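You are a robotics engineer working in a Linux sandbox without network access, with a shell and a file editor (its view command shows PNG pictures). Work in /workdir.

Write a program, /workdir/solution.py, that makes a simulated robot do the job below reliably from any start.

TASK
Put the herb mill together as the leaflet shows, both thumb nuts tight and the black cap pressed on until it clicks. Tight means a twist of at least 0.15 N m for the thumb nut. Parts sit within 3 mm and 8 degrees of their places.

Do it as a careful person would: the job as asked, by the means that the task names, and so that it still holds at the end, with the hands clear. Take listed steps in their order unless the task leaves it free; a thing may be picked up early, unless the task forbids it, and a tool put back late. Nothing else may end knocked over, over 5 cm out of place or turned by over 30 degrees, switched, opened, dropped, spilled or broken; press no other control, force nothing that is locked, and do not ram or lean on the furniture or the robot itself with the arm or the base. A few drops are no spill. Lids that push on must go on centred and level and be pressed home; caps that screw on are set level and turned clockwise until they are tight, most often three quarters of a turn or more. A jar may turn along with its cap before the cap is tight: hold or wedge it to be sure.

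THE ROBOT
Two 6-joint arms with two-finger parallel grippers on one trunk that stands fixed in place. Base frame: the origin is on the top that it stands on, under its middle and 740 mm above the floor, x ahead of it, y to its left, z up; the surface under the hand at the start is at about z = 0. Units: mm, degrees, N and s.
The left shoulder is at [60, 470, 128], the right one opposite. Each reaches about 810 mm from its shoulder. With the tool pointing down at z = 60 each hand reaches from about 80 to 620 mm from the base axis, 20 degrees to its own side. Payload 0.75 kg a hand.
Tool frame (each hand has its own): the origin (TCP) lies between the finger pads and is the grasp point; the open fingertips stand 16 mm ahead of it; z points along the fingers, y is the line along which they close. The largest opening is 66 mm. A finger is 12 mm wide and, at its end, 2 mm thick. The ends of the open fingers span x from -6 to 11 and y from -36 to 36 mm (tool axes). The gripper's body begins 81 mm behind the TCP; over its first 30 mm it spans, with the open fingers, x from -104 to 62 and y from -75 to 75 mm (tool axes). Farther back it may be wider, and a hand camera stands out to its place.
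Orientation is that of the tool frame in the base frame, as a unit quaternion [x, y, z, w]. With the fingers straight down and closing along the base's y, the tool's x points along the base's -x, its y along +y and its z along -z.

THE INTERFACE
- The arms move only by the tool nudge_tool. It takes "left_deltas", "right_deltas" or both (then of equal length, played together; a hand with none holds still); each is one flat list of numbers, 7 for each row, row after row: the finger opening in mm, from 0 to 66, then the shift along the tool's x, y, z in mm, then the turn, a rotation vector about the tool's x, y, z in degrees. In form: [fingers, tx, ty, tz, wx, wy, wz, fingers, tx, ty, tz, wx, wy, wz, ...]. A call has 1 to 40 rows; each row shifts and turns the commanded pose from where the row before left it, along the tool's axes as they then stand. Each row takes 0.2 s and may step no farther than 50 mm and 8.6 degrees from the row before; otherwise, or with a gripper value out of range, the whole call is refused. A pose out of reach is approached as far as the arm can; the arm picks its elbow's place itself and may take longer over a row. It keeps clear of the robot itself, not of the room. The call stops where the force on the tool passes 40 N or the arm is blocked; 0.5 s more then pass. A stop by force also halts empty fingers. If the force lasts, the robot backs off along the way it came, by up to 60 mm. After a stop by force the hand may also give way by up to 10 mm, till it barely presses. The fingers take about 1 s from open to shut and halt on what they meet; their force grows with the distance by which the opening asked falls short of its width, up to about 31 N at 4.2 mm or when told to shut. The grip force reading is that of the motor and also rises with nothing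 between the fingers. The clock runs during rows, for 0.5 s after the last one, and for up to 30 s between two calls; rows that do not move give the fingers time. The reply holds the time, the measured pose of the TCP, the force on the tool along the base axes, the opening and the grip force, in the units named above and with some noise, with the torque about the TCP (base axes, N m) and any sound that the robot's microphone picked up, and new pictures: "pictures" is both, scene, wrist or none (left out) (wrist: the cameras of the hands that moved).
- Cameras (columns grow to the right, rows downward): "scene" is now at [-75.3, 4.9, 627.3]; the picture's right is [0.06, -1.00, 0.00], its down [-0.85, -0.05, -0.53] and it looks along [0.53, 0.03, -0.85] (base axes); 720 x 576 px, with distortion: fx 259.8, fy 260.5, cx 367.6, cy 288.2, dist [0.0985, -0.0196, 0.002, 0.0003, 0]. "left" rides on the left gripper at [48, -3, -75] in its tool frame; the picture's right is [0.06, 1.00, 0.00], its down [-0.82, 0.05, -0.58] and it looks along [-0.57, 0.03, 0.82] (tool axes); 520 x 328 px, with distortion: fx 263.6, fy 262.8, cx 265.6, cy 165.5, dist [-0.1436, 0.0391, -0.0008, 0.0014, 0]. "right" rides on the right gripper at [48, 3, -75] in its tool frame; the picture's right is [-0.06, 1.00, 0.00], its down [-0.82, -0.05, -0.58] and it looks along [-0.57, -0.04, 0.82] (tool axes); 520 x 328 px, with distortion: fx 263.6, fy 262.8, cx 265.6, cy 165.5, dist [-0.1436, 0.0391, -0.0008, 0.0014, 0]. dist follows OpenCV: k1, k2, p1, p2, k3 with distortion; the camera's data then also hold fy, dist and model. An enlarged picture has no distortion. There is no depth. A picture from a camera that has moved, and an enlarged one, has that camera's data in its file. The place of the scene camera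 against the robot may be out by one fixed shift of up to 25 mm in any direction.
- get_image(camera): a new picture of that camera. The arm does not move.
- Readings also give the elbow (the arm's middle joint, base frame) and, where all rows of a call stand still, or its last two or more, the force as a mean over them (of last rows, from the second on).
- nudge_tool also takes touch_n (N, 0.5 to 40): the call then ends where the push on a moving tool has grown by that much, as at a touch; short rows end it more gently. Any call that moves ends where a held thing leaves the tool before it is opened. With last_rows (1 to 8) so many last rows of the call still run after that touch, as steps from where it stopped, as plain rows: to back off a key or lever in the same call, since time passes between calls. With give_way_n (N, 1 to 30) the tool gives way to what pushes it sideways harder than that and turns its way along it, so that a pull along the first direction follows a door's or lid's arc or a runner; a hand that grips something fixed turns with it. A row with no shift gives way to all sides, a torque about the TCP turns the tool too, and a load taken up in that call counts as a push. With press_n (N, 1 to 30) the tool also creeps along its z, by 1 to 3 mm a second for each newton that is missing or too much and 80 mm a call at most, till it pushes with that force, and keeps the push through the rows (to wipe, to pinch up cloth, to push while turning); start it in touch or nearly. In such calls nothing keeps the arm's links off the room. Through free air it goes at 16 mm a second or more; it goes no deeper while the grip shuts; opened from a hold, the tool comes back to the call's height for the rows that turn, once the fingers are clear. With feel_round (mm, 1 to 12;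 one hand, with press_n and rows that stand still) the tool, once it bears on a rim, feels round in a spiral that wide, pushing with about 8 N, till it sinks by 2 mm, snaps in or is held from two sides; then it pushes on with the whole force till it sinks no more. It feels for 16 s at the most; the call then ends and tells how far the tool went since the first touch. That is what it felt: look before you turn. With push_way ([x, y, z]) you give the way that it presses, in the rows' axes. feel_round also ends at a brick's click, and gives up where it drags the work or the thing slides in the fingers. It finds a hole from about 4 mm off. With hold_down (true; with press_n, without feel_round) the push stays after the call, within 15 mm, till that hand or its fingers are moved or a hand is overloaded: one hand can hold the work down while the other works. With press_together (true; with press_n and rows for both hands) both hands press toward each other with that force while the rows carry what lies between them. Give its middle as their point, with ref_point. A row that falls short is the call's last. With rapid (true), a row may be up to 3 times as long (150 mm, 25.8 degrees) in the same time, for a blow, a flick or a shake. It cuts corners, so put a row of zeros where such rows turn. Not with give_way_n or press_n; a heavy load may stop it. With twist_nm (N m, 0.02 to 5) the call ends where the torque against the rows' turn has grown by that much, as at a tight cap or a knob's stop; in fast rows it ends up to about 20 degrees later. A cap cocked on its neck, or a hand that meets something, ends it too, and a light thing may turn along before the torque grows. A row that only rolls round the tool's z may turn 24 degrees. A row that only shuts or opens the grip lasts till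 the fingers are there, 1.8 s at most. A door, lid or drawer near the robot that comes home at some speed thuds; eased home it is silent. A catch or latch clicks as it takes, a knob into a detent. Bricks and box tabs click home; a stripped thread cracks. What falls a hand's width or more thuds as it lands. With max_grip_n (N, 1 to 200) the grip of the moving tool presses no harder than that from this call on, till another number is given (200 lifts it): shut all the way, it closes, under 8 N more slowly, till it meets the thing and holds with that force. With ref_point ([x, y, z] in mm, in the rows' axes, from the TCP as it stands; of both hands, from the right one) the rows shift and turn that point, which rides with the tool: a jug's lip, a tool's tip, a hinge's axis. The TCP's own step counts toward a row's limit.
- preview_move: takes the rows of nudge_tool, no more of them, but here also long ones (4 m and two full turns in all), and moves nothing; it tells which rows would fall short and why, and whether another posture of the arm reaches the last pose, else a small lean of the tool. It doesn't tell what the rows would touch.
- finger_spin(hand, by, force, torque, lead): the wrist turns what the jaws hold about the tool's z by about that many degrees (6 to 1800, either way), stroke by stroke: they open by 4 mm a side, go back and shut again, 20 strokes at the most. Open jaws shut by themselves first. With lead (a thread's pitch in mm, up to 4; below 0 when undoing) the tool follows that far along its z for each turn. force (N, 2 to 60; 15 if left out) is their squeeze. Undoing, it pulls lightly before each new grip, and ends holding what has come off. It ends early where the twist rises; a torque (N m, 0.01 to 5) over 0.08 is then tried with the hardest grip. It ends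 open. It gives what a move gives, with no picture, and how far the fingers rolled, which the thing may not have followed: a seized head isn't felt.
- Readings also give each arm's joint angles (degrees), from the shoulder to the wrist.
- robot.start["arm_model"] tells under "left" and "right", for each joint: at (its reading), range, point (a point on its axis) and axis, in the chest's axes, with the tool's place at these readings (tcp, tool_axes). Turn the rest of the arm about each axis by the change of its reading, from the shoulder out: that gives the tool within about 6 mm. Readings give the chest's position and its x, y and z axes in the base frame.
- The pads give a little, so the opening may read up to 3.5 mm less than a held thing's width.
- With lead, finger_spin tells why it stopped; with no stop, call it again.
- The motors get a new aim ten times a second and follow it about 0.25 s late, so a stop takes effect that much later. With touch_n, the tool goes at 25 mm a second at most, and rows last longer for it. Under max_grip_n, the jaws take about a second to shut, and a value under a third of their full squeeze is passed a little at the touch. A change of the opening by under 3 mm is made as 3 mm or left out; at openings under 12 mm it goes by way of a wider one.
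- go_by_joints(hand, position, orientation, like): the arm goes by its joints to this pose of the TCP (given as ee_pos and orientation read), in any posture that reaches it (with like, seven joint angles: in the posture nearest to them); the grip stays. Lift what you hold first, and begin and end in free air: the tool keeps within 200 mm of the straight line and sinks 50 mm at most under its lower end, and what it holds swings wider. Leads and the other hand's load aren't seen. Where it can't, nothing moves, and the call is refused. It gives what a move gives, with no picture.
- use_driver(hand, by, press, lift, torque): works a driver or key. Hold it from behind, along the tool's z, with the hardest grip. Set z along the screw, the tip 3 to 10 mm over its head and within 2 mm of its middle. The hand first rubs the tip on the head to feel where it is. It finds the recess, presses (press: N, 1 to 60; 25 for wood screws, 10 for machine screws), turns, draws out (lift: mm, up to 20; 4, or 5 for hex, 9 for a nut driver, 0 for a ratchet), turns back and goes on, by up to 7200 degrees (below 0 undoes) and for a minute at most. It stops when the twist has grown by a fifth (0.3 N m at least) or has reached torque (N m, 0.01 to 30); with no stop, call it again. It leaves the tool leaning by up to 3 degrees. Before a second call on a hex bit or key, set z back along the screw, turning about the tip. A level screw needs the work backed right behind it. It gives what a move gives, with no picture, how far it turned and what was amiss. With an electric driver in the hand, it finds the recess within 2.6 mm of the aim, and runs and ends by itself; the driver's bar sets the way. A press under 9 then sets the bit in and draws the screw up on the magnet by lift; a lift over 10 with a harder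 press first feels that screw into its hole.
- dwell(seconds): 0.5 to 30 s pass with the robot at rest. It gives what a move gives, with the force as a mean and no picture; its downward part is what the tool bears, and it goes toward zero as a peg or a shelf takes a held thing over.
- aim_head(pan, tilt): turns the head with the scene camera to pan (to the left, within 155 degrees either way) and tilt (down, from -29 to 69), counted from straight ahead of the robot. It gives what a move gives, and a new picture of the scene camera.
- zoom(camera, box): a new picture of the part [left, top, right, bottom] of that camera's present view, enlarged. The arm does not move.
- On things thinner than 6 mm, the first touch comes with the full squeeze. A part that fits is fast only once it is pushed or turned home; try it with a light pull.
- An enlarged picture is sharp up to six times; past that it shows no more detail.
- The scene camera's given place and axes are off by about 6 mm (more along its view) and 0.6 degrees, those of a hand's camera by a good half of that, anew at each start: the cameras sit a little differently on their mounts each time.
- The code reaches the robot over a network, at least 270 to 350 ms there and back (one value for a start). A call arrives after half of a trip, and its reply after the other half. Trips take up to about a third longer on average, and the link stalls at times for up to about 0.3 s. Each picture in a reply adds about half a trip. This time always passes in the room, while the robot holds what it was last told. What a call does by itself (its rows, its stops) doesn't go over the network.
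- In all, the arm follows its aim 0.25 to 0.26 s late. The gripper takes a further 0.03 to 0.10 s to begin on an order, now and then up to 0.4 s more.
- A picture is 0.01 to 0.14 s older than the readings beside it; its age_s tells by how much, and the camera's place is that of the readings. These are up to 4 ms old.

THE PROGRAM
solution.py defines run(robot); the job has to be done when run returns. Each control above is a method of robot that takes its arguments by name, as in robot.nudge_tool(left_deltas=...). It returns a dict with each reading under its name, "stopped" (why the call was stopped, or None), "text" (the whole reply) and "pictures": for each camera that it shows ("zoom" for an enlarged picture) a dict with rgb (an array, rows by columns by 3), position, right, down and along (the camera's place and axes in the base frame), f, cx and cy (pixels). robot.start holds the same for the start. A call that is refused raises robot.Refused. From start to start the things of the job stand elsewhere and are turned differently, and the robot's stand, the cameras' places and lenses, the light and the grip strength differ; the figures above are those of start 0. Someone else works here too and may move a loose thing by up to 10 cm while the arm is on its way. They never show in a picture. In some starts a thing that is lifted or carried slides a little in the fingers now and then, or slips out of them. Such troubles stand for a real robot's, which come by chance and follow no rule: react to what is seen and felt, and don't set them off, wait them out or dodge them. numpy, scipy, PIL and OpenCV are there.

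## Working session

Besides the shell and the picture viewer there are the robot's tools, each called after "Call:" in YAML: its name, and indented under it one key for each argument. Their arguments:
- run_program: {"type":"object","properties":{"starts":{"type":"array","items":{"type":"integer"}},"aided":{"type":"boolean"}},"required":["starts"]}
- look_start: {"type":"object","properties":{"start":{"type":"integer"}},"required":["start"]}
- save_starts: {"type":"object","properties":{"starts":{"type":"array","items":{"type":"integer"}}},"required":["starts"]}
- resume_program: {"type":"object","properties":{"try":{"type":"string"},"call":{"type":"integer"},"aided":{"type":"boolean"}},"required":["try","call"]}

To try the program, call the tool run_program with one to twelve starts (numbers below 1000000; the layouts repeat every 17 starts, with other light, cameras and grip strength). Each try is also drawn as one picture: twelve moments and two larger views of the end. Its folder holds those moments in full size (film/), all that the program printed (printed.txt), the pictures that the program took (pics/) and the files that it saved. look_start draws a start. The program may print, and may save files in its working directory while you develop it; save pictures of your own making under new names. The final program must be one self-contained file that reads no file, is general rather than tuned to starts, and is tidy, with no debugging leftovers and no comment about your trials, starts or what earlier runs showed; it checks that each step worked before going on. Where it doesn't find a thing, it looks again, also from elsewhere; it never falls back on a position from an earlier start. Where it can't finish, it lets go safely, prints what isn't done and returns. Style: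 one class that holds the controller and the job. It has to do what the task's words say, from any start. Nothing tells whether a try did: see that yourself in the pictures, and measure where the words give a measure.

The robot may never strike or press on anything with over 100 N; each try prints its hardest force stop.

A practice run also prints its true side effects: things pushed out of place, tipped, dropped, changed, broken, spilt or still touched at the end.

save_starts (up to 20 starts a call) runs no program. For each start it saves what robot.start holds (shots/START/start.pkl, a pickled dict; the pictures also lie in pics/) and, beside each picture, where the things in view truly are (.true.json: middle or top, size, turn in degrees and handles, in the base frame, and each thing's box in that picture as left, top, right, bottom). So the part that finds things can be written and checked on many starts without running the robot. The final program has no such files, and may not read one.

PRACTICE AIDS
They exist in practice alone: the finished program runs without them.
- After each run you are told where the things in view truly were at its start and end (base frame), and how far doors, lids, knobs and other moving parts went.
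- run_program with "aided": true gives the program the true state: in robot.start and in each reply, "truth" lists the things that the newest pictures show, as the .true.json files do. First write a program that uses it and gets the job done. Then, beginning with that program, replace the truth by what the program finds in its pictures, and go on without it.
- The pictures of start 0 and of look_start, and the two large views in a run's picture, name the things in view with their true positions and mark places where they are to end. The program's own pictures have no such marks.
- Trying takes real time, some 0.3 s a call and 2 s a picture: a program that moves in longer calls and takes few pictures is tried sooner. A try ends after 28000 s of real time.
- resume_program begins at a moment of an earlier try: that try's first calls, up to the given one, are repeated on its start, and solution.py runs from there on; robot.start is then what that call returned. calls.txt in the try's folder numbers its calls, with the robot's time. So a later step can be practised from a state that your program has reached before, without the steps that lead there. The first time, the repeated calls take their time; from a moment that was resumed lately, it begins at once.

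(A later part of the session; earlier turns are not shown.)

```bash
cd /workdir/dev; cat src/85_rest.py; cat src/90_run.py
```

```text
    # -------------------------------------- the cap, the box and the crank

    def press_on(self, name):
        """Set the cap on the spindle and press harder and harder until it clicks."""
        arm, seat = self.carry_over(name, grasps("cap"))
        self.snapped = False
        self.enter(arm, seat, SEATS["cap"][1][0], ("feel",))
        for force in (8, 13, 18, 23, 28, 33):
            if not self.snapped:
                self.follow(arm, [arm.q], push=UP * -force, still=3)
        self.follow(arm, [arm.q], free=False)
        self.let_go(arm, arm.held.grasp.opening)
        if not self.snapped:
            raise Trouble("the cap did not click")
        self.confirm(arm, name, seat)

    def shove(self, arm, tool_at, depth, end, step, limit):
        """Move the box deeper in steps, pushing harder, up to the limit, where it does not give.

        tool_at gives the tool's pose for each depth of the box. Returns the depth that was reached.
        """
        force = 0.0
        while depth < end - 1 and force <= limit:
            goal = min(depth + step, end)
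            self.follow(arm, [self.joints(arm, tool_at(goal))], push=AHEAD * force)
            reached = goal + (carry(self.tool(arm), UP * 16) - carry(tool_at(goal), UP * 16))[0]
            force = force + 1.2 if reached < depth + 1.5 else max(0.0, force - 0.1 * max(0, reached - goal))
            depth = reached
        self.follow(arm, [arm.q], free=False)
        return depth

    def feed(self, arm, depth, slope):
        """Rest the rear end of the held box on the mill's foot, and slide it this far into the slot."""
        nosed, start = frame(axes=turn([0, 0.7 * (not slope), 0])), -7 - 13 * abs(slope)
        for aside in (0, 3, -3, 0, 6, -6):
            ready = frame(LEFT * aside) @ slot(start, slope) @ nosed
            self.bring(arm, raised(ready, 5), free=False)
            self.check_load(arm)
            self.settle(arm, raised(ready, 4) @ inverse(arm.held.pose), carry(arm.held.pose, BOX_END), 1.0)
            self.descend(arm, ready[2, 3] - 2, 0.5)
            height = (carry(self.load(arm), BOX_END) - carry(ready, BOX_END))[2] if slope else self.height(arm, ready)
            offset = frame([0, aside, np.clip(height + 0.3, -2, 3)])
            reached = self.shove(arm, lambda at: offset @ slot(at, slope) @ nosed @ inverse(arm.held.pose),
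                                 start, depth, 3.5, 7)
            if reached > 10:
                return
            self.bring(arm, offset @ slot(start - 2, slope), free=False)
        raise Trouble("the box does not go into its slot")

    def pushing_ways(self, arm):
        """The tool's axes to choose from for pushing the box; where it is cramped, the fingers come in edgewise."""
        side = SIDES[arm.side]
        if self.cramped:
            return [turn([0, back, 0]) @ pointing(-90 * side, lean) @ turn(UP * (side * roll + flip))
                    for back, lean, roll, flip in product(range(-4, 31, 2), (24, 27, 30, 33), (-16, -8), (0, 180))]
        return [pointing(yaw, lean) @ turn(UP * roll) for yaw, lean, roll in
                product(range(-105, 106, 15), range(10, 61, 10), range(0, 360, 90)) if pointing(yaw, lean)[0, 2] < 0.55]

    def plan_push(self, name, depth):
        """The best hand for pushing the box home from this depth, and the tool's pose for each depth."""
        def course(first, last):
            swing = difference(last, first)[3:]
            return lambda at: slot(at) @ touching_knob(
                turn(swing * np.clip((at - depth + 6) / (BOX_DEPTH - depth + 6), 0, 1)) @ first[:3, :3], short)

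        room, best = self.surroundings([name]), Record(cost=np.inf)
        short, spare, end = (6, 5.5, BOX_DEPTH - 1) if self.cramped else (0, 0, BOX_DEPTH + 6)
        for arm in self.arms:
            tools = [touching_knob(axes, short) for axes in self.pushing_ways(arm)]
            starts, ends = (sorted((self.awkwardness(arm, [slot(at) @ tool], 0, room, spare)
                                    + self.misgiving(name, arm, tool), k) for k, tool in enumerate(tools))[:25]
                            for at in (depth - 6, end))
            for (near, a), (far, b) in product(starts, ends):
                cost = near + far + norm(difference(tools[b], tools[a])[3:]) / 15
                if cost < best.cost:
                    tool_at = course(tools[a], tools[b])
                    passes = [tool_at(at) for at in np.linspace(depth, min(end, BOX_DEPTH), 9)]
                    cost = max(cost, self.awkwardness(arm, passes, 0, room, spare))
                    if cost < best.cost:
                        best = Record(arm=arm, tool_at=tool_at, cost=cost)
        if best.cost == np.inf:
            raise Stuck("no hand can push the box home")
        return best.arm, best.tool_at

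    def push_home(self, name):
        """Push the box in by its knob with the shut fingers, until it goes no farther."""
        box = self.things[name]
        depth = box.pose[0, 3] - slot(0)[0, 3]
        arm, tool_at = self.plan_push(name, depth)
        limit = min(2.5 + 1.2 * sum(tried.name == name for tried in self.tried), 7)
        self.tried.append(Record(name=name, side=arm.side, way=tool_at(depth)[:3, 2]))
        self.park(self.other(arm))
        self.set_fingers(arm, 0)
        self.travel(arm, tool_at(depth - 6) @ frame(UP * -45))
        view = self.orient(arm, carry(box.pose, CLOUDS["box"]))
        others = view.screens + [(self.assembly(), HOME)]
        seen = refine(view, "box", polish(view, "box", box.pose, 8, 3, others).pose, others, (3, 3, 3, 1, 1, 2))
        miss = frame(carry(seen.pose if seen.quality > 0.55 else box.pose, KNOB) - carry(slot(depth), KNOB))
        self.slide(arm, miss @ tool_at(depth - 6), 4)
        self.settle(arm, miss @ tool_at(depth - 6), UP * 16, 1.5)
        depth = self.shove(arm, lambda at: miss @ tool_at(at), depth - 6, BOX_DEPTH + 8, 7, limit)
        box.pose = slot(min(depth, BOX_DEPTH))
        self.slide(arm, miss @ tool_at(depth - 14), 4, free=False)
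        self.let_go(arm, 8)
        self.set_fingers(arm, 66)
        self.park(arm)
        self.search_slot(name)

    def box_seats(self, name):
        """The depths to which the box may be fed into its slot: level if a hand can do that, else on a slope."""
        def seats(slopes, depths):
            return [Record(pose=slot(depth, slope), slope=slope, depth=depth, cost=150 / depth + 10 * abs(slope),
                           passes=[slot(-12 - 20 * abs(slope), slope), raised(slot(-12 - 20 * abs(slope), slope), 30),
                                   *[slot(at, slope) for at in (0, 8, 16) if slope]])
                    for slope, depth in product(slopes, depths)]

        self.cramped = self.cramped or not self.holds(name, seats([0], [16]), grasps("box"))
        if self.cramped:
            return seats(np.arange(0.6, 1.5, 0.1) * np.sign(-self.base[1, 3]), (16, 24, 36))
        return seats([0], (16, 24, 36, 48))

    def slide_in(self, name):
        """Feed the box into its slot as far as the hand has room, and push it home."""
        seats = self.box_seats(name)
        if not in_slot(self.things[name].pose, 8):
            plan = self.fetch(name, seats, grasps("box"))
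            arm, seat = plan.arm, plan.seat
            self.travel(arm, seat.passes[1] @ inverse(arm.held.pose))
            self.orient(arm)
            self.bring(arm, raised(seat.passes[0], 8), free=False)
            self.feed(arm, seat.depth, seat.slope)
            self.let_go(arm, plan.grasp.opening)
        if not in_slot(self.things[name].pose, BOX_DEPTH - 1.5):
            self.push_home(name)
        if name not in self.things or not in_slot(self.things[name].pose, BOX_DEPTH - 1.5):
            raise Trouble("the box is not home")
        self.fitted.append(name)

    def crank_offset(self, seat):
        """Look which way the fitted crank points, and tell the turn that it is short of its seat."""
        crank = self.things["crank"] = Record(kind="crank", pose=seat)
        view = self.orient(None)
        others = self.in_the_way(view, seat[:3, 3], ["crank"])
        found = refine(view, "crank", polish(view, "crank", seat, 1, 180, others, seat).pose, others, (0.6, 0.6, 1, 2, 2, 3))
        if found.quality < 0.5:
            raise Trouble("the crank does not show on the spindle")
        crank.pose = found.pose
        return wrap(heading(seat[:3, 0]) - heading(found.pose[:3, 0]))

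    def point_crank(self, again):
        """Turn the crank by its knob until it points as in the leaflet, if it has swung aside."""
        seat = self.seats("crank")[0].pose
        choices = [grasp for grasp in grasps("crank", True) if grasp.width > 20 and slant(grasp.pose) > 140]
        for _ in range(7):
            self.clear_hands()
            offset = self.crank_offset(seat)
            if abs(offset) < 4:
                return
            crank = self.things["crank"]
            arc = [upright([0, 0, 0], angle) for angle in np.linspace(0, np.clip(offset, -60, 60), 13)]
            holds = self.holds("crank", [seat_at(*[swing @ crank.pose for swing in arc[::-4]])], choices)
            plan = self.best_hold("crank", holds, crank.pose, self.surroundings(["crank"]))
            if not plan:
                raise Stuck("no hand can reach the crank's knob")
            self.approach("crank", plan)
            self.set_fingers(plan.arm, 0)
            self.follow(plan.arm, [self.joints(plan.arm, swing @ self.tool(plan.arm)) for swing in arc], free=False)
            crank.pose = arc[-1] @ crank.pose
            self.let_go(plan.arm, plan.grasp.opening)
        raise Trouble("the crank does not stay as it is turned")

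    # ------------------------------------------------------ the whole job

    def put_back(self, arm):
        """Put the held part on a free spot of the table, or else where it was taken from."""
        held = arm.held
        self.lift(arm)
        grasp = Record(pose=inverse(held.pose), opening=held.grasp.opening, cost=0)
        stops = [seat_at(upright(spot, yaw) @ stance @ twin, cost=rank / 10 + slant(stance) / 10)
                 for stance in resting(held.kind, held.origin) for rank, spot in enumerate(self.free_spots(held.name)[:60])
                 for yaw in range(0, 360 if period(held.kind, stance) else 1, 30) for twin in twins(held.kind)]
        poses = [hold.seat.pose for hold in self.holds(held.name, stops, [grasp]) if hold.arm is arm]
        self.put_down(arm, poses[0] if poses else held.origin)

    def withdraw(self, arm):
        """Draw the empty hand back from what it is near, and raise it over all that may lie on the table."""
        room = self.surroundings()
        if self.gap(arm, arm.q, room) < 15:
            self.let_go(arm, min(self.width(arm) + 6, 66) if arm.opening < self.width(arm) - 1.5 else arm.opening)
        start, path = self.tool(arm), []
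        least = min(self.gap(arm, arm.q, room), 8) - 1
        for rise in range(10, round(150 - start[2, 3]), 10):
            path.append(self.joints(arm, raised(start, rise)))
            if self.clearance(arm, path[-1], room) < least:
                path.pop()
                break
        if path:
            self.follow(arm, path, free=False)

    def clear_hands(self):
        """Put down whatever is held, and park both arms."""
        for arm in self.arms:
            if arm.held and self.width(arm) < arm.held.grasp.width / 2:
                arm.held = None
            for _ in range(3):
                if arm.held:
                    with suppress(Trouble):
                        self.put_back(arm)
            if arm.held:
                self.let_go(arm, arm.held.grasp.opening)
            if np.abs(arm.q - PARKED).max() > 4:
                self.withdraw(arm)
                self.park(arm)

    def take_stock(self, name):
        """Find all loose parts anew, and see whether the one in work has come to sit in its place."""
        self.clear_hands()
        pose = self.things[name].pose if name in self.things else None
        if name == "box" and (pose is None or in_slot(pose, -10)):
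            self.search_slot(name)
        elif pose is None or pose[2, 3] > 45:
            self.search_mill(name)
        known = dict(self.things)
        self.survey(fallen=True)
        for part in self.loose():
            if part in ORDER and self.things[part] is not known.get(part) or part == name != "box":
                self.examine(part)
        self.find_all(fallen=True)
        if name in self.things and KIND[name] not in ("nut", "box") and (name != "cap" or self.snapped):
            pose = self.things[name].pose
            seat = min((seat.pose for seat in self.seats(name)), key=lambda seat: norm(difference(pose, seat)))
            if norm((pose - seat)[:3, 3]) < 5:
                with suppress(Trouble):
                    self.confirm(None, name, seat)

    def persist(self, task, step):
        """Carry out a step, starting it afresh where something goes wrong."""
        hopeless = 0
        for attempt in range(ATTEMPTS):
            try:
                return step(attempt > 0)
            except (Trouble, self.robot.Refused, ValueError, LookupError) as trouble:
                print(f"Attempt {attempt + 1} to {task} failed: {trouble}.")
                hopeless += isinstance(trouble, Stuck)
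                if hopeless == 3:
                    break
        raise Trouble(f"it was not possible to {task}")

    def prepare(self, again):
        """Find the mill and the parts, and get to know the arms."""
        if "mill" not in self.things:
            self.find_mill()
        elif again:
            self.clear_hands()
        self.survey()
        for arm in self.arms:
            if len(arm.sightings) < 4:
                self.calibrate(arm)
                self.park(arm)
        self.find_all()

    def fit_part(self, name, again):
        if again or name not in self.things:
            self.take_stock(name)
        if name not in self.things:
            raise Stuck(f"the {name} is nowhere to be seen")
        if name not in self.fitted:
            {"nut": self.screw_on, "cap": self.press_on, "box": self.slide_in}.get(KIND[name], self.set_on)(name)

    def assemble(self):
        self.persist("find the mill and its parts", self.prepare)
        for name in ORDER:
            self.persist(f"fit the {name}", partial(self.fit_part, name))
        self.persist("point the crank as in the leaflet", self.point_crank)

    def work(self):
        try:
            self.assemble()
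            print("The herb mill is put together.")
        except Trouble as trouble:
            undone = [name for name in ORDER if name not in self.fitted]
            print(f"Giving up: {trouble}. Parts not fitted: {', '.join(undone) or 'none'}.")
        with suppress(Trouble, self.robot.Refused):
            self.clear_hands()


def run(robot):
    MillAssembler(robot).work()
```

```bash
cd /workdir/dev; cat src/10_geometry.py src/40_arm.py
```

```text
"""Put the herb mill together with two soft arms, guided by their cameras.

Things are found by fitting edge models of them to the pictures. All poses are
4 x 4 matrices in the mill's frame: the origin lies on the table under the
spindle, x points away from the robot and z up. Units are mm, degrees and N.
"""
import re
from contextlib import suppress
from functools import lru_cache, partial
from itertools import product
from types import SimpleNamespace as Record

import cv2
import numpy as np
from scipy.optimize import least_squares
from scipy.spatial import ConvexHull, cKDTree
from scipy.spatial.transform import Rotation

AHEAD, LEFT, UP = np.eye(3)
HOME = np.eye(4)


# ------------------------------------------------------------------ poses

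def turn(vector):
    return cv2.Rodrigues(np.radians(np.asarray(vector, float)))[0]


def rotvec(pose):
    return Rotation.from_matrix(pose[:3, :3]).as_rotvec(degrees=True)


def frame(place=(0, 0, 0), axes=None):
    pose = np.eye(4)
    pose[:3, 3] = place
    if axes is not None:
        pose[:3, :3] = axes
    return pose


def upright(place, yaw=0.0):
    return frame(place, turn(UP * yaw))


def inverse(pose):
    return frame(-pose[:3, :3].T @ pose[:3, 3], pose[:3, :3].T)


def carry(pose, points):
    return np.asarray(points, float) @ pose[:3, :3].T + pose[:3, 3]


def shifted(pose, change):
    """The pose moved by change[:3] and turned about its origin by change[3:]."""
    return frame(pose[:3, 3] + change[:3], turn(change[3:6]) @ pose[:3, :3])


def difference(pose, other):
    """The change that takes the other pose to this one."""
    return np.r_[pose[:3, 3] - other[:3, 3], rotvec(pose @ inverse(other))]


def raised(pose, height):
    return frame(UP * height) @ pose


def pointing(yaw, lean):
    """Tool axes with the fingers down, leaning forward in the direction yaw."""
    return turn(UP * yaw) @ turn([0, -lean, 0]) @ np.diag([-1.0, 1.0, -1.0])


def heading(vector):
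    return np.degrees(np.arctan2(vector[1], vector[0]))


def slant(pose):
    return np.degrees(np.arccos(np.clip(pose[2, 2], -1, 1)))


def wrap(angle, period=360):
    return (angle + period / 2) % period - period / 2


def norm(vectors):
    return np.linalg.norm(vectors, axis=-1)


def unit(vectors):
    return vectors / (norm(vectors)[..., None] + 1e-12)


# ----------------------------------------------------------------- shapes
# A loft is a stack of closed rings of corners; a solid is a set of lofts.

def lathe(profile, at=(0, 0), sides=40, phase=0):
    angle = np.radians(phase + np.arange(sides) * 360 / sides)
    return np.array([np.c_[at[0] + r * np.cos(angle), at[1] + r * np.sin(angle), np.full(sides, z)]
                     for r, z in profile])


def oblong(x0, x1, y0, y1, z):
    return [(x0, y0, z), (x1, y0, z), (x1, y1, z), (x0, y1, z)]


def closed(*rings):
    rings = np.array(rings, float)
    ends = [np.tile(ring.mean(0), (len(ring), 1)) for ring in (rings[0], rings[-1])]
    return np.array([ends[0], *rings, ends[1]])


def prism(corners, z0, z1):
    return closed(*[np.c_[corners, np.full(len(corners), z)] for z in (z0, z1)])


def block(x0, x1, y0, y1, z0, z1):
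    return closed(oblong(x0, x1, y0, y1, z0), oblong(x0, x1, y0, y1, z1))


def tongue(start, end, radius):
    """The outline of a strip along x with a round end."""
    angle = np.linspace(-np.pi / 2, np.pi / 2, 11)
    return np.r_[np.c_[end + radius * np.cos(angle), radius * np.sin(angle)],
                 [(start, radius), (start, -radius)]]


def mirrored(loft):
    return (loft * [1, -1, 1])[:, ::-1]


def solid(lofts, spacing=1.0, counts=None):
    """The faces of the lofts, and points along their edges with the normals to both sides."""
    faces, normals, edges = [], [], []
    for rings in lofts:
        beside = np.roll(rings, -1, 1)
        quads = np.stack([rings[:-1], beside[:-1], beside[1:], rings[1:]], 2)
        normal = unit(np.cross(quads[:, :, 2] - quads[:, :, 0], quads[:, :, 3] - quads[:, :, 1]))
        first = normal[-1:] if np.allclose(rings[0], rings[-1]) else -normal[:1]
        faces.append(quads.reshape(-1, 4, 3))
        normals.append(normal.reshape(-1, 3))
        for ends, other in ((beside[:-1], np.r_[first, normal[:-1]]), (rings[1:], np.roll(normal, 1, 1))):
            edges.append(np.stack([rings[:-1], ends, other, normal], 2).reshape(-1, 4, 3))
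    edges = np.concatenate(edges)
    length = norm(edges[:, 1] - edges[:, 0])
    bend = np.sum(edges[:, 2] * edges[:, 3], 1)
    if counts is None:
        counts = np.maximum(1, np.round(length / spacing)).astype(int) * ((length > 1e-6) & (bend < 0.99999))
    index = np.repeat(np.arange(len(edges)), counts)
    share = (np.arange(len(index)) - (np.cumsum(counts) - counts)[index] + 0.5) / counts[index]
    start, end, left, right = edges[index].transpose(1, 0, 2)
    return Record(faces=np.concatenate(faces), normals=np.concatenate(normals), counts=counts,
                  points=start + (end - start) * share[:, None], along=unit(end - start),
                  left=left, right=right, crease=bend[index] < 0.88, length=length[index] / counts[index])


def merged(solids):
    """Solids, each at its pose, as one."""
    whole = Record(**{field: np.concatenate([getattr(shape, field) for shape, _ in solids])
                      for field in ("crease", "length")})
    for field in ("faces", "points", "normals", "along", "left", "right"):
        setattr(whole, field, np.concatenate([
            getattr(shape, field) @ pose[:3, :3].T + pose[:3, 3] * (field in ("faces", "points"))
            for shape, pose in solids]))
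    return whole


def surface(shape, spacing=3.0):
    """Points spread over the faces of a solid."""
    points = []
    for a, b, c, d in shape.faces:
        u, v = (np.linspace(0, 1, 2 + int(max(norm(p), norm(q)) / spacing))
                for p, q in ((b - a, c - d), (d - a, c - b)))
        near, far = a + u[:, None] * (b - a), d + u[:, None] * (c - d)
        points.append((near + v[:, None, None] * (far - near)).reshape(-1, 3))
    points = np.concatenate(points)
    return points[np.unique(np.round(points / spacing * 1.2), axis=0, return_index=True)[1]]


def hidden(shape, eye, points):
    """Which of the points the solid hides from the eye."""
    front = np.sum((eye - shape.faces[:, 0]) * shape.normals, 1) > 0
    faces, normals, rays = (a.astype(np.float32) for a in
                            (shape.faces[front] - eye, shape.normals[front], points - eye))
    hit = rays @ normals.T - np.sum(faces[:, 0] * normals, 1) < -0.25
    for k in range(4):
        hit &= rays @ np.cross(faces[:, k], faces[:, (k + 1) % 4]).T <= 1e-3
    return hit.any(1)


# --------------------------------------------------------------- the arms

SIDES = {"left": 1, "right": -1}
SHOULDER = np.array([60.0, 470.0, 128.0])
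UPPER_ARM, FOREARM, HAND = np.array([59.55, 300.0]), 300.0, 199.7
LINKS = np.array([(0, 0, 0), (59.55, 0, 300), (200, 0, 0), (100, 0, 0), (104.7, 0, 0), (95, 0, 0)])
FLANGE = np.array([[0.0, 0, 1], [0, 1, 0], [-1, 0, 0]])
JOINT_LOW = np.array([-62, -90, 22, -100, 15, -168])
JOINT_HIGH = np.array([76, 64, 170, 100, 116, 168])
LEEWAY = np.array([0.9, 0, 0, 35, 6, 0])     # how far the joints may go past these limits where nothing else will do
STIFFNESS = np.array([43, 265, 227, 78, 37, 10.4])      # N m per radian


def chain(side, q):
    """The tool's pose in the base frame, with each joint's place and axis."""
    sign = SIDES[side]
    axes, place, points, ways = np.eye(3), SHOULDER * [1, sign, 1], [], []
    for way, angle, link in zip(([0, 0, -sign], [0, 1, 0], [0, 1, 0], [-sign, 0, 0], [0, 1, 0], [-sign, 0, 0]),
                                q - [0, 0, 90, 0, 0, 0], LINKS):
        points.append(place)
        ways.append(axes @ way)
        axes = axes @ turn(np.multiply(way, angle))
        place = place + axes @ link
    return Record(pose=frame(place, axes @ FLANGE), points=np.array(points), axes=np.array(ways))


def joints_for(side, poses):
    """The joint angles that give a pose in the base frame (or each of many), or that come nearest to it."""
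    sign, upper = SIDES[side], norm(UPPER_ARM)
    x, y, z = np.moveaxis(poses[..., :3, 3] - HAND * poses[..., :3, 2] - SHOULDER * [1, sign, 1], -1, 0)
    out = np.hypot(x, y)
    span = np.hypot(out, z)
    rise = np.arctan2(z, out) + np.arccos(np.clip((upper ** 2 + span ** 2 - FOREARM ** 2) / (2 * upper * span), -1, 1))
    shoulder = np.radians(heading(UPPER_ARM)) - rise
    yaw, pitch = np.arctan2(y, x), np.arctan2(upper * np.sin(rise) - z, out - upper * np.cos(rise))
    ahead, left, up = np.moveaxis(poses[..., :3, :3] @ FLANGE.T, (-2, -1), (0, 1))
    ahead, left = np.cos(yaw) * ahead + np.sin(yaw) * left, np.cos(yaw) * left - np.sin(yaw) * ahead
    ahead, up = np.cos(pitch) * ahead - np.sin(pitch) * up, np.cos(pitch) * up + np.sin(pitch) * ahead
    return np.degrees(np.stack([-sign * yaw, shoulder, pitch - shoulder + np.pi / 2, -sign * np.arctan2(left[0], -up[0]),
                                np.arccos(np.clip(ahead[0], -1, 1)), -sign * np.arctan2(ahead[1], ahead[2])], -1))


def joint_room(q):
    """How far each joint is from its nearer limit."""
    return np.minimum(q - JOINT_LOW, JOINT_HIGH - q)


def strain(q, leeway):
    """How awkward a posture is: it grows as joints near their limits, and is infinite beyond the leeway."""
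    room = joint_room(q)
    return np.where(room > -leeway, [3, 1, 5, 1, 3, 2] * np.exp(-room / [3, 8, 14, 25, 9, 9]), np.inf).sum(-1)


def jacobian(side, q, point=(0, 0, 0)):
    """How a point of the tool shifts (mm) and turns (degrees) for a degree of each joint."""
    arm = chain(side, q)
    return np.r_[np.radians(np.cross(arm.axes, carry(arm.pose, point) - arm.points)).T, arm.axes.T]


def gravity(side, q):
    """The torque (N m) that the arm's weight puts on each joint."""
    arm = chain(side, q)
    p = arm.points
    centres = [0.25 * p[1] + 0.75 * p[2], (p[2] + p[3]) / 2, (p[3] + p[4]) / 2, (p[4] + p[5]) / 2,
               carry(arm.pose, [-8, 0, -95])]
    torque = np.zeros(6)
    for link, (mass, centre) in enumerate(zip((0.8, 0.32, 0.41, 0.12, 0.75), centres), 2):
        torque[:link] += mass * 9.81e-3 * np.sum(arm.axes * np.cross(UP, centre - p), 1)[:link]
    return torque


def trunk_cloud():
    """Points on the camera mast and on the feet of the arms."""
    mast = lathe([(48, 0), (48, 60), (40, 60), (40, 620)], sides=16)
    feet = [lathe([(112, 0), (112, 15), (75, 15), (75, 150), (0, 170)], SHOULDER[:2] * [1, sign], 24)
            for sign in (1, -1)]
    return surface(solid([mast, *feet], 1000), 12)


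TRUNK = trunk_cloud()


# ---------------------------------------------------------------- the job
```

```bash
cd /workdir/dev; cat src/50_controller.py
```

```text
PARKED = np.array([20.0, -20.0, 70.0, 0.0, 100.0, 0.0])
ATTEMPTS = 9            # at each part
SIDE_LIMIT = 590.0      # no part of an arm goes farther than this to the side of the base


class Trouble(Exception):
    """A step did not go as it should."""


class Stuck(Trouble):
    """There seems to be no way to go on."""


class MillAssembler:
    """Controls both arms and their cameras, and assembles the mill with them."""

    def __init__(self, robot):
        self.robot = robot
        self.state = robot.start
        self.base = HOME            # the robot's base
        self.head_error = HOME      # takes the head camera's read pose to its true one
        self.things = {}            # name: Record(kind, pose) of all that stands on the table or the mill
        self.fitted = []            # the names of the parts that are in their places
        self.vacant = []            # the places at which a part was thought to be, but could not be taken up
        self.glances = []           # the place looked at and the direction of each search with a hand's camera
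        self.tried = []             # the part, the hand and its direction of each attempt at the mill
        self.last_held = np.zeros(3)    # where a part was last known to be in a hand
        self.snapped = False        # whether the microphone has picked up a click
        self.balked = False         # whether the nut in work would not run down its stud
        self.cramped = False        # whether the slot is so near the robot that the box has to go in from the side
        self.arms = [self.new_arm(side) for side in SIDES]

    # ---------------------------------------------------------- readings

    def new_arm(self, side):
        read = self.read_pose(side)
        return Record(
            side=side, q=joints_for(side, read), aim=read, adrift=True, opening=66.0, held=None,
            mount=inverse(read) @ make_view(self.state["pictures"][side]).pose,
            errors=np.zeros(15), sightings=[], finger_fit=None, local=HOME,
            friction=np.array([[0, -0.2, -0.2, -0.7, -1.0, 0], np.zeros(6), [0.25, 0.45, 0.45, 0.15, 0.15, 0.25]]).T,
            doubt=np.tile(np.diag([0.1, 0.3, 0.12]) ** 2, (6, 1, 1)))

    def read_pose(self, side):
        return frame(self.state[side + "_ee_pos"], Rotation.from_quat(self.state[side + "_orientation"]).as_matrix())

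    def call(self, control, **arguments):
        reply = getattr(self.robot, control)(**arguments)
        self.snapped |= bool(re.search(r"heard:.*(snap|click)", reply["text"]))
        if "left_ee_pos" in reply:
            self.state = reply
            for arm in self.arms:
                arm.q = joints_for(arm.side, self.read_pose(arm.side))
                if arm.held:
                    self.last_held = self.load(arm)[:3, 3]
        return reply

    def width(self, arm):
        return self.state[arm.side + "_gripper_width"]

    def tool(self, arm, q=None, errors=None):
        """Where the tool truly is at the given or the present joint readings."""
        errors = arm.errors if errors is None else errors
        reading = chain(arm.side, (arm.q if q is None else q) + errors[3:9]).pose
        return arm.local @ frame(errors[:3]) @ self.base @ reading

    def joints(self, arm, pose):
        """The joint readings at which the tool truly has the pose."""
        return joints_for(arm.side, inverse(arm.local @ frame(arm.errors[:3]) @ self.base) @ pose) - arm.errors[3:9]

    def camera_mount(self, arm, errors=None):
        return shifted(arm.mount, (arm.errors if errors is None else errors)[9:])

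    def other(self, arm):
        return self.arms[arm is self.arms[0]]

    # ------------------------------------------------------------ moving

    def lag_terms(self, arm, q, ways):
        """What each joint's lag behind its aim depends on: its load, a constant, and its way of turning."""
        load = gravity(arm.side, q)
        return np.c_[load, np.ones(6), ways * [1, 0.3 + 0.14 * abs(load[1]), 1, 1, 1, 1]]

    def lag(self, arm, q, ways):
        return np.sum(self.lag_terms(arm, q, ways) * arm.friction, 1)

    def learn_lag(self, arm, before, ways, runs):
        """Update each joint's sag and friction from where it came to rest."""
        terms = self.lag_terms(arm, arm.q, ways)
        surprise = joints_for(arm.side, arm.aim) - arm.q - self.lag(arm, arm.q, ways)
        for j in np.flatnonzero(ways):
            moved = runs[j] > 0.6 or (arm.q[j] - before[j]) * ways[j] > 0.08
            if moved or surprise[j] * ways[j] > 0:
                doubt = arm.doubt[j] + np.diag([0, 0.05 + min(runs[j], 20) * 0.01, 0.02]) ** 2
                gain = doubt @ terms[j] / (terms[j] @ doubt @ terms[j] + 0.1 ** 2)
                arm.friction[j] += gain * (surprise[j] + (0 if moved else 0.05 * ways[j]))
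                arm.doubt[j] = doubt - np.outer(gain, terms[j] @ doubt)

    def play(self, arm, aims, still=1, **options):
        """Send the arm through the aims (joint angles). Returns why it stopped, if it did."""
        rows = []
        for aim in aims:
            pose = chain(arm.side, aim).pose
            step, arm.aim = inverse(arm.aim) @ pose, pose
            shift, swing = step[:3, 3], rotvec(step)
            count = int(max(norm(shift) / 45, norm(swing) / 8.2)) + 1
            rows += [[arm.opening, *(shift @ turn(swing * k / count) / count), *(swing / count)] for k in range(count)]
        rows += [[arm.opening, 0, 0, 0, 0, 0, 0]] * still
        for first in range(0, len(rows), 40):
            stopped = self.nudge(arm, np.ravel(rows[first:first + 40]), **options)
            if stopped:
                return stopped
        return None

    def nudge(self, arm, rows, **options):
        """Play rows of the robot's own kind. Returns why it stopped, if it did."""
        reply = self.call("nudge_tool", **{arm.side + "_deltas": rows.tolist()}, **options)
        stopped = reply["stopped"] or ("out of reach" if "out of reach" in reply["text"] else None)
        if stopped:
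            arm.aim, arm.adrift = self.read_pose(arm.side), True
            arm.doubt[:, 1, 1] += 1.0
            if "left the tool" in stopped and arm.held:
                name, arm.held = arm.held.name, None
                raise Trouble(f"the {name} slipped out of the fingers")
        return stopped

    def follow(self, arm, path, push=None, free=True, still=1):
        """Follow a path of joint readings, aiming ahead of each joint by its sag and friction.

        push is a force to be exerted at the end; free means that nothing is touched.
        """
        before, last, ways, runs, aims = arm.q, arm.q, np.zeros(6), np.zeros(6), []
        for q in path:
            moving = np.abs(q - last) > 0.04
            new_ways = np.where(moving, np.sign(q - last), ways)
            runs = runs * (new_ways == ways) + np.abs(q - last) * moving
            ways, last = new_ways, np.where(moving, q, last)
            aims.append(q + self.lag(arm, q, ways))
        if len(path) > 1:
            first = path[min(2, len(path) - 1)] - before
            aims.insert(0, before + self.lag(arm, before, 0.7 * np.sign(first) * (np.abs(first) > 0.1)))
        if push is not None:
            aims[-1] = aims[-1] + self.give(arm, push)
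        stopped = self.play(arm, aims, still)
        if stopped:
            raise (Stuck if "force" in stopped else Trouble)(f"the {arm.side} arm was stopped: {stopped}")
        if free and push is None:
            self.learn_lag(arm, before, ways, runs)

    def give(self, arm, force):
        """How far each joint's aim must lie ahead for the fingertips to exert the force."""
        torque = jacobian(arm.side, arm.q, UP * 12)[:3].T @ np.degrees(force) / 1000
        return np.degrees(torque / STIFFNESS)

    def line(self, arm, start, end, step=8.0):
        """The joint readings along a straight line between two poses of the tool."""
        change = difference(end, start)
        count = int(max(norm(change[:3]) / step, norm(change[3:]) / 5)) + 1
        return [self.joints(arm, shifted(start, change * k / count)) for k in range(1, count + 1)]

    def slide(self, arm, pose, step=8.0, **options):
        self.follow(arm, self.line(arm, self.tool(arm), pose, step), **options)

    def settle(self, arm, pose, point=(0, 0, 0), within=0.3, height=1.5):
        """Bring a point of the tool to where the pose has it; the last bit is done with three joints."""
        for _ in range(7):
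            miss = carry(pose, point) - carry(self.tool(arm), point)
            swing = norm(difference(pose, self.tool(arm))[3:])
            if norm(miss[:2]) < within and abs(miss[2]) < height and swing < 1.5:
                break
            if norm(miss[:2]) > 2.5 or abs(miss[2]) > 5 or swing > 1.5:
                self.follow(arm, [self.joints(arm, pose)])
            else:
                self.follow(arm, [arm.q + self.fine_step(arm, miss, point, abs(miss[2]) > 0.6 * height)])

    def fine_step(self, arm, shift, point, with_shoulder=True):
        """A small shift of a point of the tool, made by the wrist and, for the height, the shoulder."""
        used = [1, 3, 4] if with_shoulder else [3, 4]
        slopes = (self.base[:3, :3] @ jacobian(arm.side, arm.q + arm.errors[3:9], point)[:3])[:len(used), used]
        step = np.zeros(6)
        step[used] = np.linalg.solve(slopes.T @ slopes + 0.05 * np.eye(len(used)), slopes.T @ shift[:len(used)])
        return step

    def set_fingers(self, arm, opening, **options):
        arm.opening = float(opening)
        self.play(arm, [], still=2, **options)

    def take_up_aim(self, arm):
        """Give the arm an absolute aim, so that the steps that follow start from a known one."""
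        aim = arm.q + self.lag(arm, arm.q, np.zeros(6))
        pose = chain(arm.side, aim).pose
        try:
            self.call("go_by_joints", hand=arm.side, position=pose[:3, 3].tolist(),
                      orientation=Rotation.from_matrix(pose[:3, :3]).as_quat().tolist(),
                      like=np.insert(aim, 2, 0).tolist())
            arm.aim, arm.adrift = pose, False
        except self.robot.Refused:
            arm.adrift = True

    # ---------------------------------------------------- keeping clear

    def surroundings(self, without=()):
        """Points on all that the hands must keep clear of."""
        clouds = [carry(thing.pose, CLOUDS[thing.kind]) for name, thing in self.things.items() if name not in without]
        cloud = np.concatenate(clouds + [carry(self.base, TRUNK)]).astype(np.float32)
        return Record(cloud=cloud, tree=cKDTree(cloud))

    def excess(self, q):
        """By how many degrees the posture is beyond the joints' limits."""
        return max(0.0, -np.min(joint_room(q) + LEEWAY * self.cramped))

    def clearance(self, arm, q, room, opening=None):
        """The gap round the arm at these readings; far below 0 if they are beyond the joints' limits."""
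        return -99.0 if self.excess(q) else self.gap(arm, q, room, opening)

    def gap(self, arm, q, room, opening=None):
        """The least distance from the arm at these readings to its surroundings and the table.

        With an opening given, the hand counts as empty and open so wide; else it counts as it is.
        """
        pose, links = self.tool(arm, q), chain(arm.side, q + arm.errors[3:9])
        hull = hand_hull(round(max(self.width(arm), arm.opening) if opening is None else opening))
        corners = carry(pose, hull.corners)
        forearm = links.points[2] + np.linspace(0, 1, 6)[:, None] * (links.points[4] - links.points[2])
        gaps = [hull_gap(hull, pose, room.cloud), norm(forearm[:, :2]).min() - 85, corners[:, 2].min(),
                SIDE_LIMIT - np.abs(carry(inverse(self.base), corners)[:, 1]).max(),
                SIDE_LIMIT - 65 - np.abs(forearm[:, 1]).max()]
        if arm.held and opening is None:
            gaps.append(self.load_gap(arm.held.kind, pose @ arm.held.pose, room))
        return min(gaps)

    @staticmethod
    def load_gap(kind, pose, room, table=True):
        points = carry(pose, CLOUDS[kind][::max(1, len(CLOUDS[kind]) // 250)])
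        return min(room.tree.query(points, distance_upper_bound=30)[0].min(), points[:, 2].min() if table else 30, 30)

    def swing(self, arm, start, end, step):
        """Evenly spaced readings between two postures, about the step (mm) apart at the tool."""
        reach = norm(jacobian(arm.side, (start + end) / 2)[:3] @ (end - start))
        count = int(max(reach / step, norm((end - start)[[0, 3, 4, 5]]) / (0.25 * step))) + 1
        return [start + (end - start) * k / count for k in range(1, count + 1)]

    def route(self, arm, goal, margin):
        """The shortest clear way to a posture, over raised or drawn-in postures at its two ends."""
        room = self.surroundings()
        ends = [Record(q=q, at=self.tool(arm, q)[:3, 3], gap=self.gap(arm, q, room)) for q in (arm.q, goal)]
        checked = {}

        def clear(a, b, wanted):
            key = (a.tobytes(), b.tobytes(), wanted)
            if key not in checked:
                checked[key] = all(self.gap(arm, q, room) > min(
                    wanted, *[end.gap - 1.5 + 0.12 * norm(self.tool(arm, q)[:3, 3] - end.at) for end in ends])
                    for q in self.swing(arm, a, b, 14)[::-1])
            return checked[key]

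        def stops(q):
            lifted = [self.joints(arm, raised(self.tool(arm, q), h)) for h in (30, 60, 100, 140, 190)]
            drawn = [p + share * (np.r_[p[0], PARKED[1:5], p[5]] - p)
                     for p in (q, lifted[1]) for share in (0.25, 0.5, 1)]
            return [q] + [p for p in lifted + drawn + [PARKED] if self.excess(p) <= 1.5 * self.excess(q)]

        ways = sorted(([arm.q, a, b, goal] for a, b in product(stops(arm.q), stops(goal))),
                      key=lambda way: norm(np.diff(way, axis=0) * [1, 1, 1, 0.4, 0.4, 0.3]).sum())
        for wanted, (start, a, b, end) in product((margin, margin / 2, 2), ways):
            if clear(start, a, wanted) and clear(b, end, wanted) and clear(a, b, wanted):
                return [(p, q) for p, q in ((start, a), (a, b), (b, end)) if p is not q]
        raise Trouble(f"no clear way for the {arm.side} arm")

    def travel(self, arm, goal):
        """Go to a pose of the tool, or a posture, round whatever is in the way."""
        arm.local = HOME
        goal = self.joints(arm, goal) if goal.ndim == 2 else goal
        if np.abs(goal - arm.q).max() < 0.5:
            return
        if arm.adrift and self.gap(arm, arm.q, self.surroundings()) > 15:
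            self.take_up_aim(arm)
        path = []
        for start, end in self.route(arm, goal, 14 if arm.held else 28):
            path += self.swing(arm, start, end, 20 if arm.held else 28)
            path.append(path[-1])
        self.follow(arm, path, still=0)

    def park(self, arm):
        if np.abs(arm.q - PARKED).max() > 4:
            self.travel(arm, PARKED.copy())

    # ----------------------------------------------------------- looking

    def look(self, arm, points=None, margin=8.0):
        """A picture from a hand's camera (the head's if arm is None), enlarged round the points."""
        if points is None:
            return self.shoot(arm)
        lens = self.lenses[arm.side if arm else "scene"]
        points = carry(inverse(self.tool(arm) @ self.camera_mount(arm) if arm else self.head_error @ lens.pose), points)
        pixels = np.clip(project(lens, points), 0, lens.size)
        pad = margin * lens.f[0] / max(points[:, 2].mean(), 40)
        return self.shoot(arm, pixels.min(0) - pad, pixels.max(0) + pad)

    def shoot(self, arm, low=None, high=None):
        camera = arm.side if arm else "scene"
        if low is None:
            picture = self.call("get_image", camera=camera)["pictures"][camera]
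        else:
            whole = self.lenses[camera].size
            size = whole * np.clip(np.max((high - low) / whole), 1 / 6, 1)
            corner = np.clip((low + high - size) / 2, 0, whole - size)
            picture = self.call("zoom", camera=camera, box=np.r_[corner, corner + size].tolist())["pictures"]["zoom"]
        view = make_view(picture)
        if arm:
            view.pose = self.tool(arm) @ self.camera_mount(arm)
            view.screens = [(finger_solid(self.width(arm)), self.tool(arm))]
        else:
            view.pose = self.head_error @ view.pose
        return view

    def panorama(self, arm, points, columns, rows):
        """Overlapping enlargements that together show the points."""
        lens = self.lenses[arm.side if arm else "scene"]
        camera = self.tool(arm) @ self.camera_mount(arm) if arm else self.head_error @ lens.pose
        pixels = np.clip(project(lens, carry(inverse(camera), points)), 0, lens.size)
        low, step = pixels.min(0), np.ptp(pixels, axis=0) / [columns, rows]
        return [self.shoot(arm, low + step * (np.array(index) - 0.04), low + step * (np.array(index) + 1.04))
                for index in np.ndindex(columns, rows)]

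    def in_the_way(self, view, place, without=()):
        """The solids that may hide something at the place from this view."""
        eye, found = view.pose[:3, 3], list(view.screens)
        for name, thing in self.things.items():
            cloud = CLOUDS[thing.kind]
            middle = carry(thing.pose, cloud.mean(0))
            share = np.clip((middle - eye) @ (place - eye) / norm(place - eye) ** 2, 0, 1)
            if name not in without and norm(eye + share * (place - eye) - middle) < norm(np.ptp(cloud, axis=0)) / 2 + 60:
                found.append((SHAPES[thing.kind], thing.pose))
        return found

    def vantages(self, arm, point, distance, leans=(0, 20, 40), margin=15.0):
        """Clear postures from which the hand's camera sees the point at this distance, above the fingers."""
        room = self.surroundings()
        ahead = arm.mount[:3, 3] * [1, 0, 1] + distance * np.array([-0.33, 0, 0.94])
        outward = heading(point - carry(self.base, SHOULDER * [1, SIDES[arm.side], 1]))
        for aside, lean in product((0, 30, -30, 60, -60, 100, -100, 140, -140), leans):
            axes = pointing(outward + aside, lean)
            q = self.joints(arm, frame(point - axes @ ahead, axes))
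            if self.clearance(arm, q, room) > margin:
                yield q

    # ------------------------------------------------------- calibration

    def find_mill(self):
        """Find the mill with the head's camera, and make it the origin."""
        self.call("aim_head", pan=0, tilt=60)
        for arm in self.arms:
            self.take_up_aim(arm)
            self.follow(arm, self.swing(arm, arm.q, PARKED, 28))
        view = self.look(None)
        self.lenses = {name: make_view(picture) for name, picture in self.robot.start["pictures"].items()}
        self.lenses["scene"] = view
        shifts, trials = grid(60, 3), []
        for x, y, yaw in product((200, 320, 440), (-120, 0, 120), (-12, 0, 12)):
            scores = sweep(view, view.pose, SHAPES["mill"], upright([x, y, 0], yaw), shifts, 1, count=150)
            trials.append((scores.max(), upright([x, y, 0] + shifts[scores.argmax()], yaw)))
        for _, pose in sorted(trials, key=lambda trial: -trial[0])[:4]:
            close = self.look(None, carry(pose, CLOUDS["mill"]), 25)
            found = resect(close, inverse(pose) @ close.pose, SHAPES["mill"], 25)
            if found.quality > 0.45:
                self.head_error = found.pose @ inverse(close.pose)
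                mill = inverse(self.head_error)
                self.base = inverse(upright(mill[:3, 3] * [1, 1, 0], heading(mill[:3, 0])))
                self.things["mill"] = Record(kind="mill", pose=HOME)
                return
        raise Trouble("the mill was not found")

    def calibrate(self, arm):
        """Learn the errors of the arm's readings from views of its fingers and of the mill."""
        postures = list(self.vantages(arm, UP * 65, 235, (0, 15, 30, 45), 25))
        postures = [q for q in postures if self.tool(arm, q)[2, 3] > 165 and abs(q[5]) < 100]
        done = []
        for q in sorted(postures, key=lambda q: norm(q[3:] - [0, 70, 0]))[:4]:
            self.travel(arm, q)
            if self.measure_mount(arm):
                done.append(q)
                break
        if not done:
            raise Trouble(f"the {arm.side} hand's camera does not see its fingers well enough")
        while len(arm.sightings) < 6 and len(done) < 11:
            first = len(arm.sightings) < 2
            self.sight_mill(arm, self.look(arm, CLOUDS["mill"], 45 if first else 15), 55 if first else 15)
            if len(arm.sightings) < 6:
                done.append(max(postures, key=lambda q: min(norm(q - p) for p in done)))
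                self.travel(arm, done[-1])
        if len(arm.sightings) < 4:
            raise Trouble(f"the {arm.side} hand's camera does not see the mill well enough")

    def measure_mount(self, arm):
        """Find how the camera sits on the hand from the fingers at two openings. Returns whether they fit."""
        def fit_from(start):
            result = fit(lambda x: [(view, shifted(arm.mount, start + x), shape, HOME, ()) for view, shape in shots],
                         [4, 4, 4, 0.4, 0.4, 1], (10, 8, 6, 5, 4, 3, 2, 1.5))
            return Record(errors=start + result.x, quality=np.mean(result.quality), covariance=result.covariance)

        shots, trials = [], []
        for opening in (20, 66):
            self.set_fingers(arm, opening)
            shape = finger_solid(self.width(arm))
            shots.append((self.look(arm, carry(self.tool(arm), finger_solid(66).points), 10), shape))
        shifts = np.concatenate([grid(14, 1) + UP * depth for depth in range(-14, 15, 2)])
        scores = sum(sweep(view, arm.mount, shape, HOME, -shifts, 4) for view, shape in shots)
        for _ in range(6):
            start = shifts[scores.argmax()]
            scores[norm(shifts - start) < 3] = -1
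            trials.append(fit_from(np.r_[start, 0, 0, 0]))
        best = max(trials, key=lambda trial: trial.quality)
        arm.errors[9:] = best.errors
        arm.finger_fit = (best.errors, best.covariance + np.diag([0.4, 0.2, 0.4, 0.1, 0.1, 0.1]) ** 2)
        return best.quality > 0.54

    def sight_mill(self, arm, view, reach):
        """Locate the camera from the mill in the view, and refit the arm's errors to all such sightings."""
        others = view.screens + [(SHAPES[t.kind], t.pose) for name, t in self.things.items()
                                 if name != "mill" and norm(t.pose[:2, 3]) < 70]
        found = resect(view, view.pose, SHAPES["mill"], reach, others)
        if found.quality > 0.45:
            noise = found.covariance + np.diag([0.4, 0.4, 0.4, 0.1, 0.1, 0.1]) ** 2
            arm.sightings.append((arm.q, found.pose, np.linalg.cholesky(np.linalg.inv(noise)).T))
            self.refit(arm)
        return found

    def refit(self, arm):
        arm.local = HOME
        mount, noise = arm.finger_fit
        trust = np.linalg.cholesky(np.linalg.inv(noise)).T

        def misses(errors):
            seen = [weight @ difference(pose, self.tool(arm, q, errors) @ self.camera_mount(arm, errors))
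                    for q, pose, weight in arm.sightings]
            seen = [miss / (1 + (norm(miss) / 8) ** 2) ** 0.25 for miss in seen]
            return np.concatenate([*seen, errors[:9] / [15, 15, 2, 1.5, 1, 1, 2, 2, 2], trust @ (errors[9:] - mount)])

        arm.errors = least_squares(misses, arm.errors, max_nfev=20).x
```

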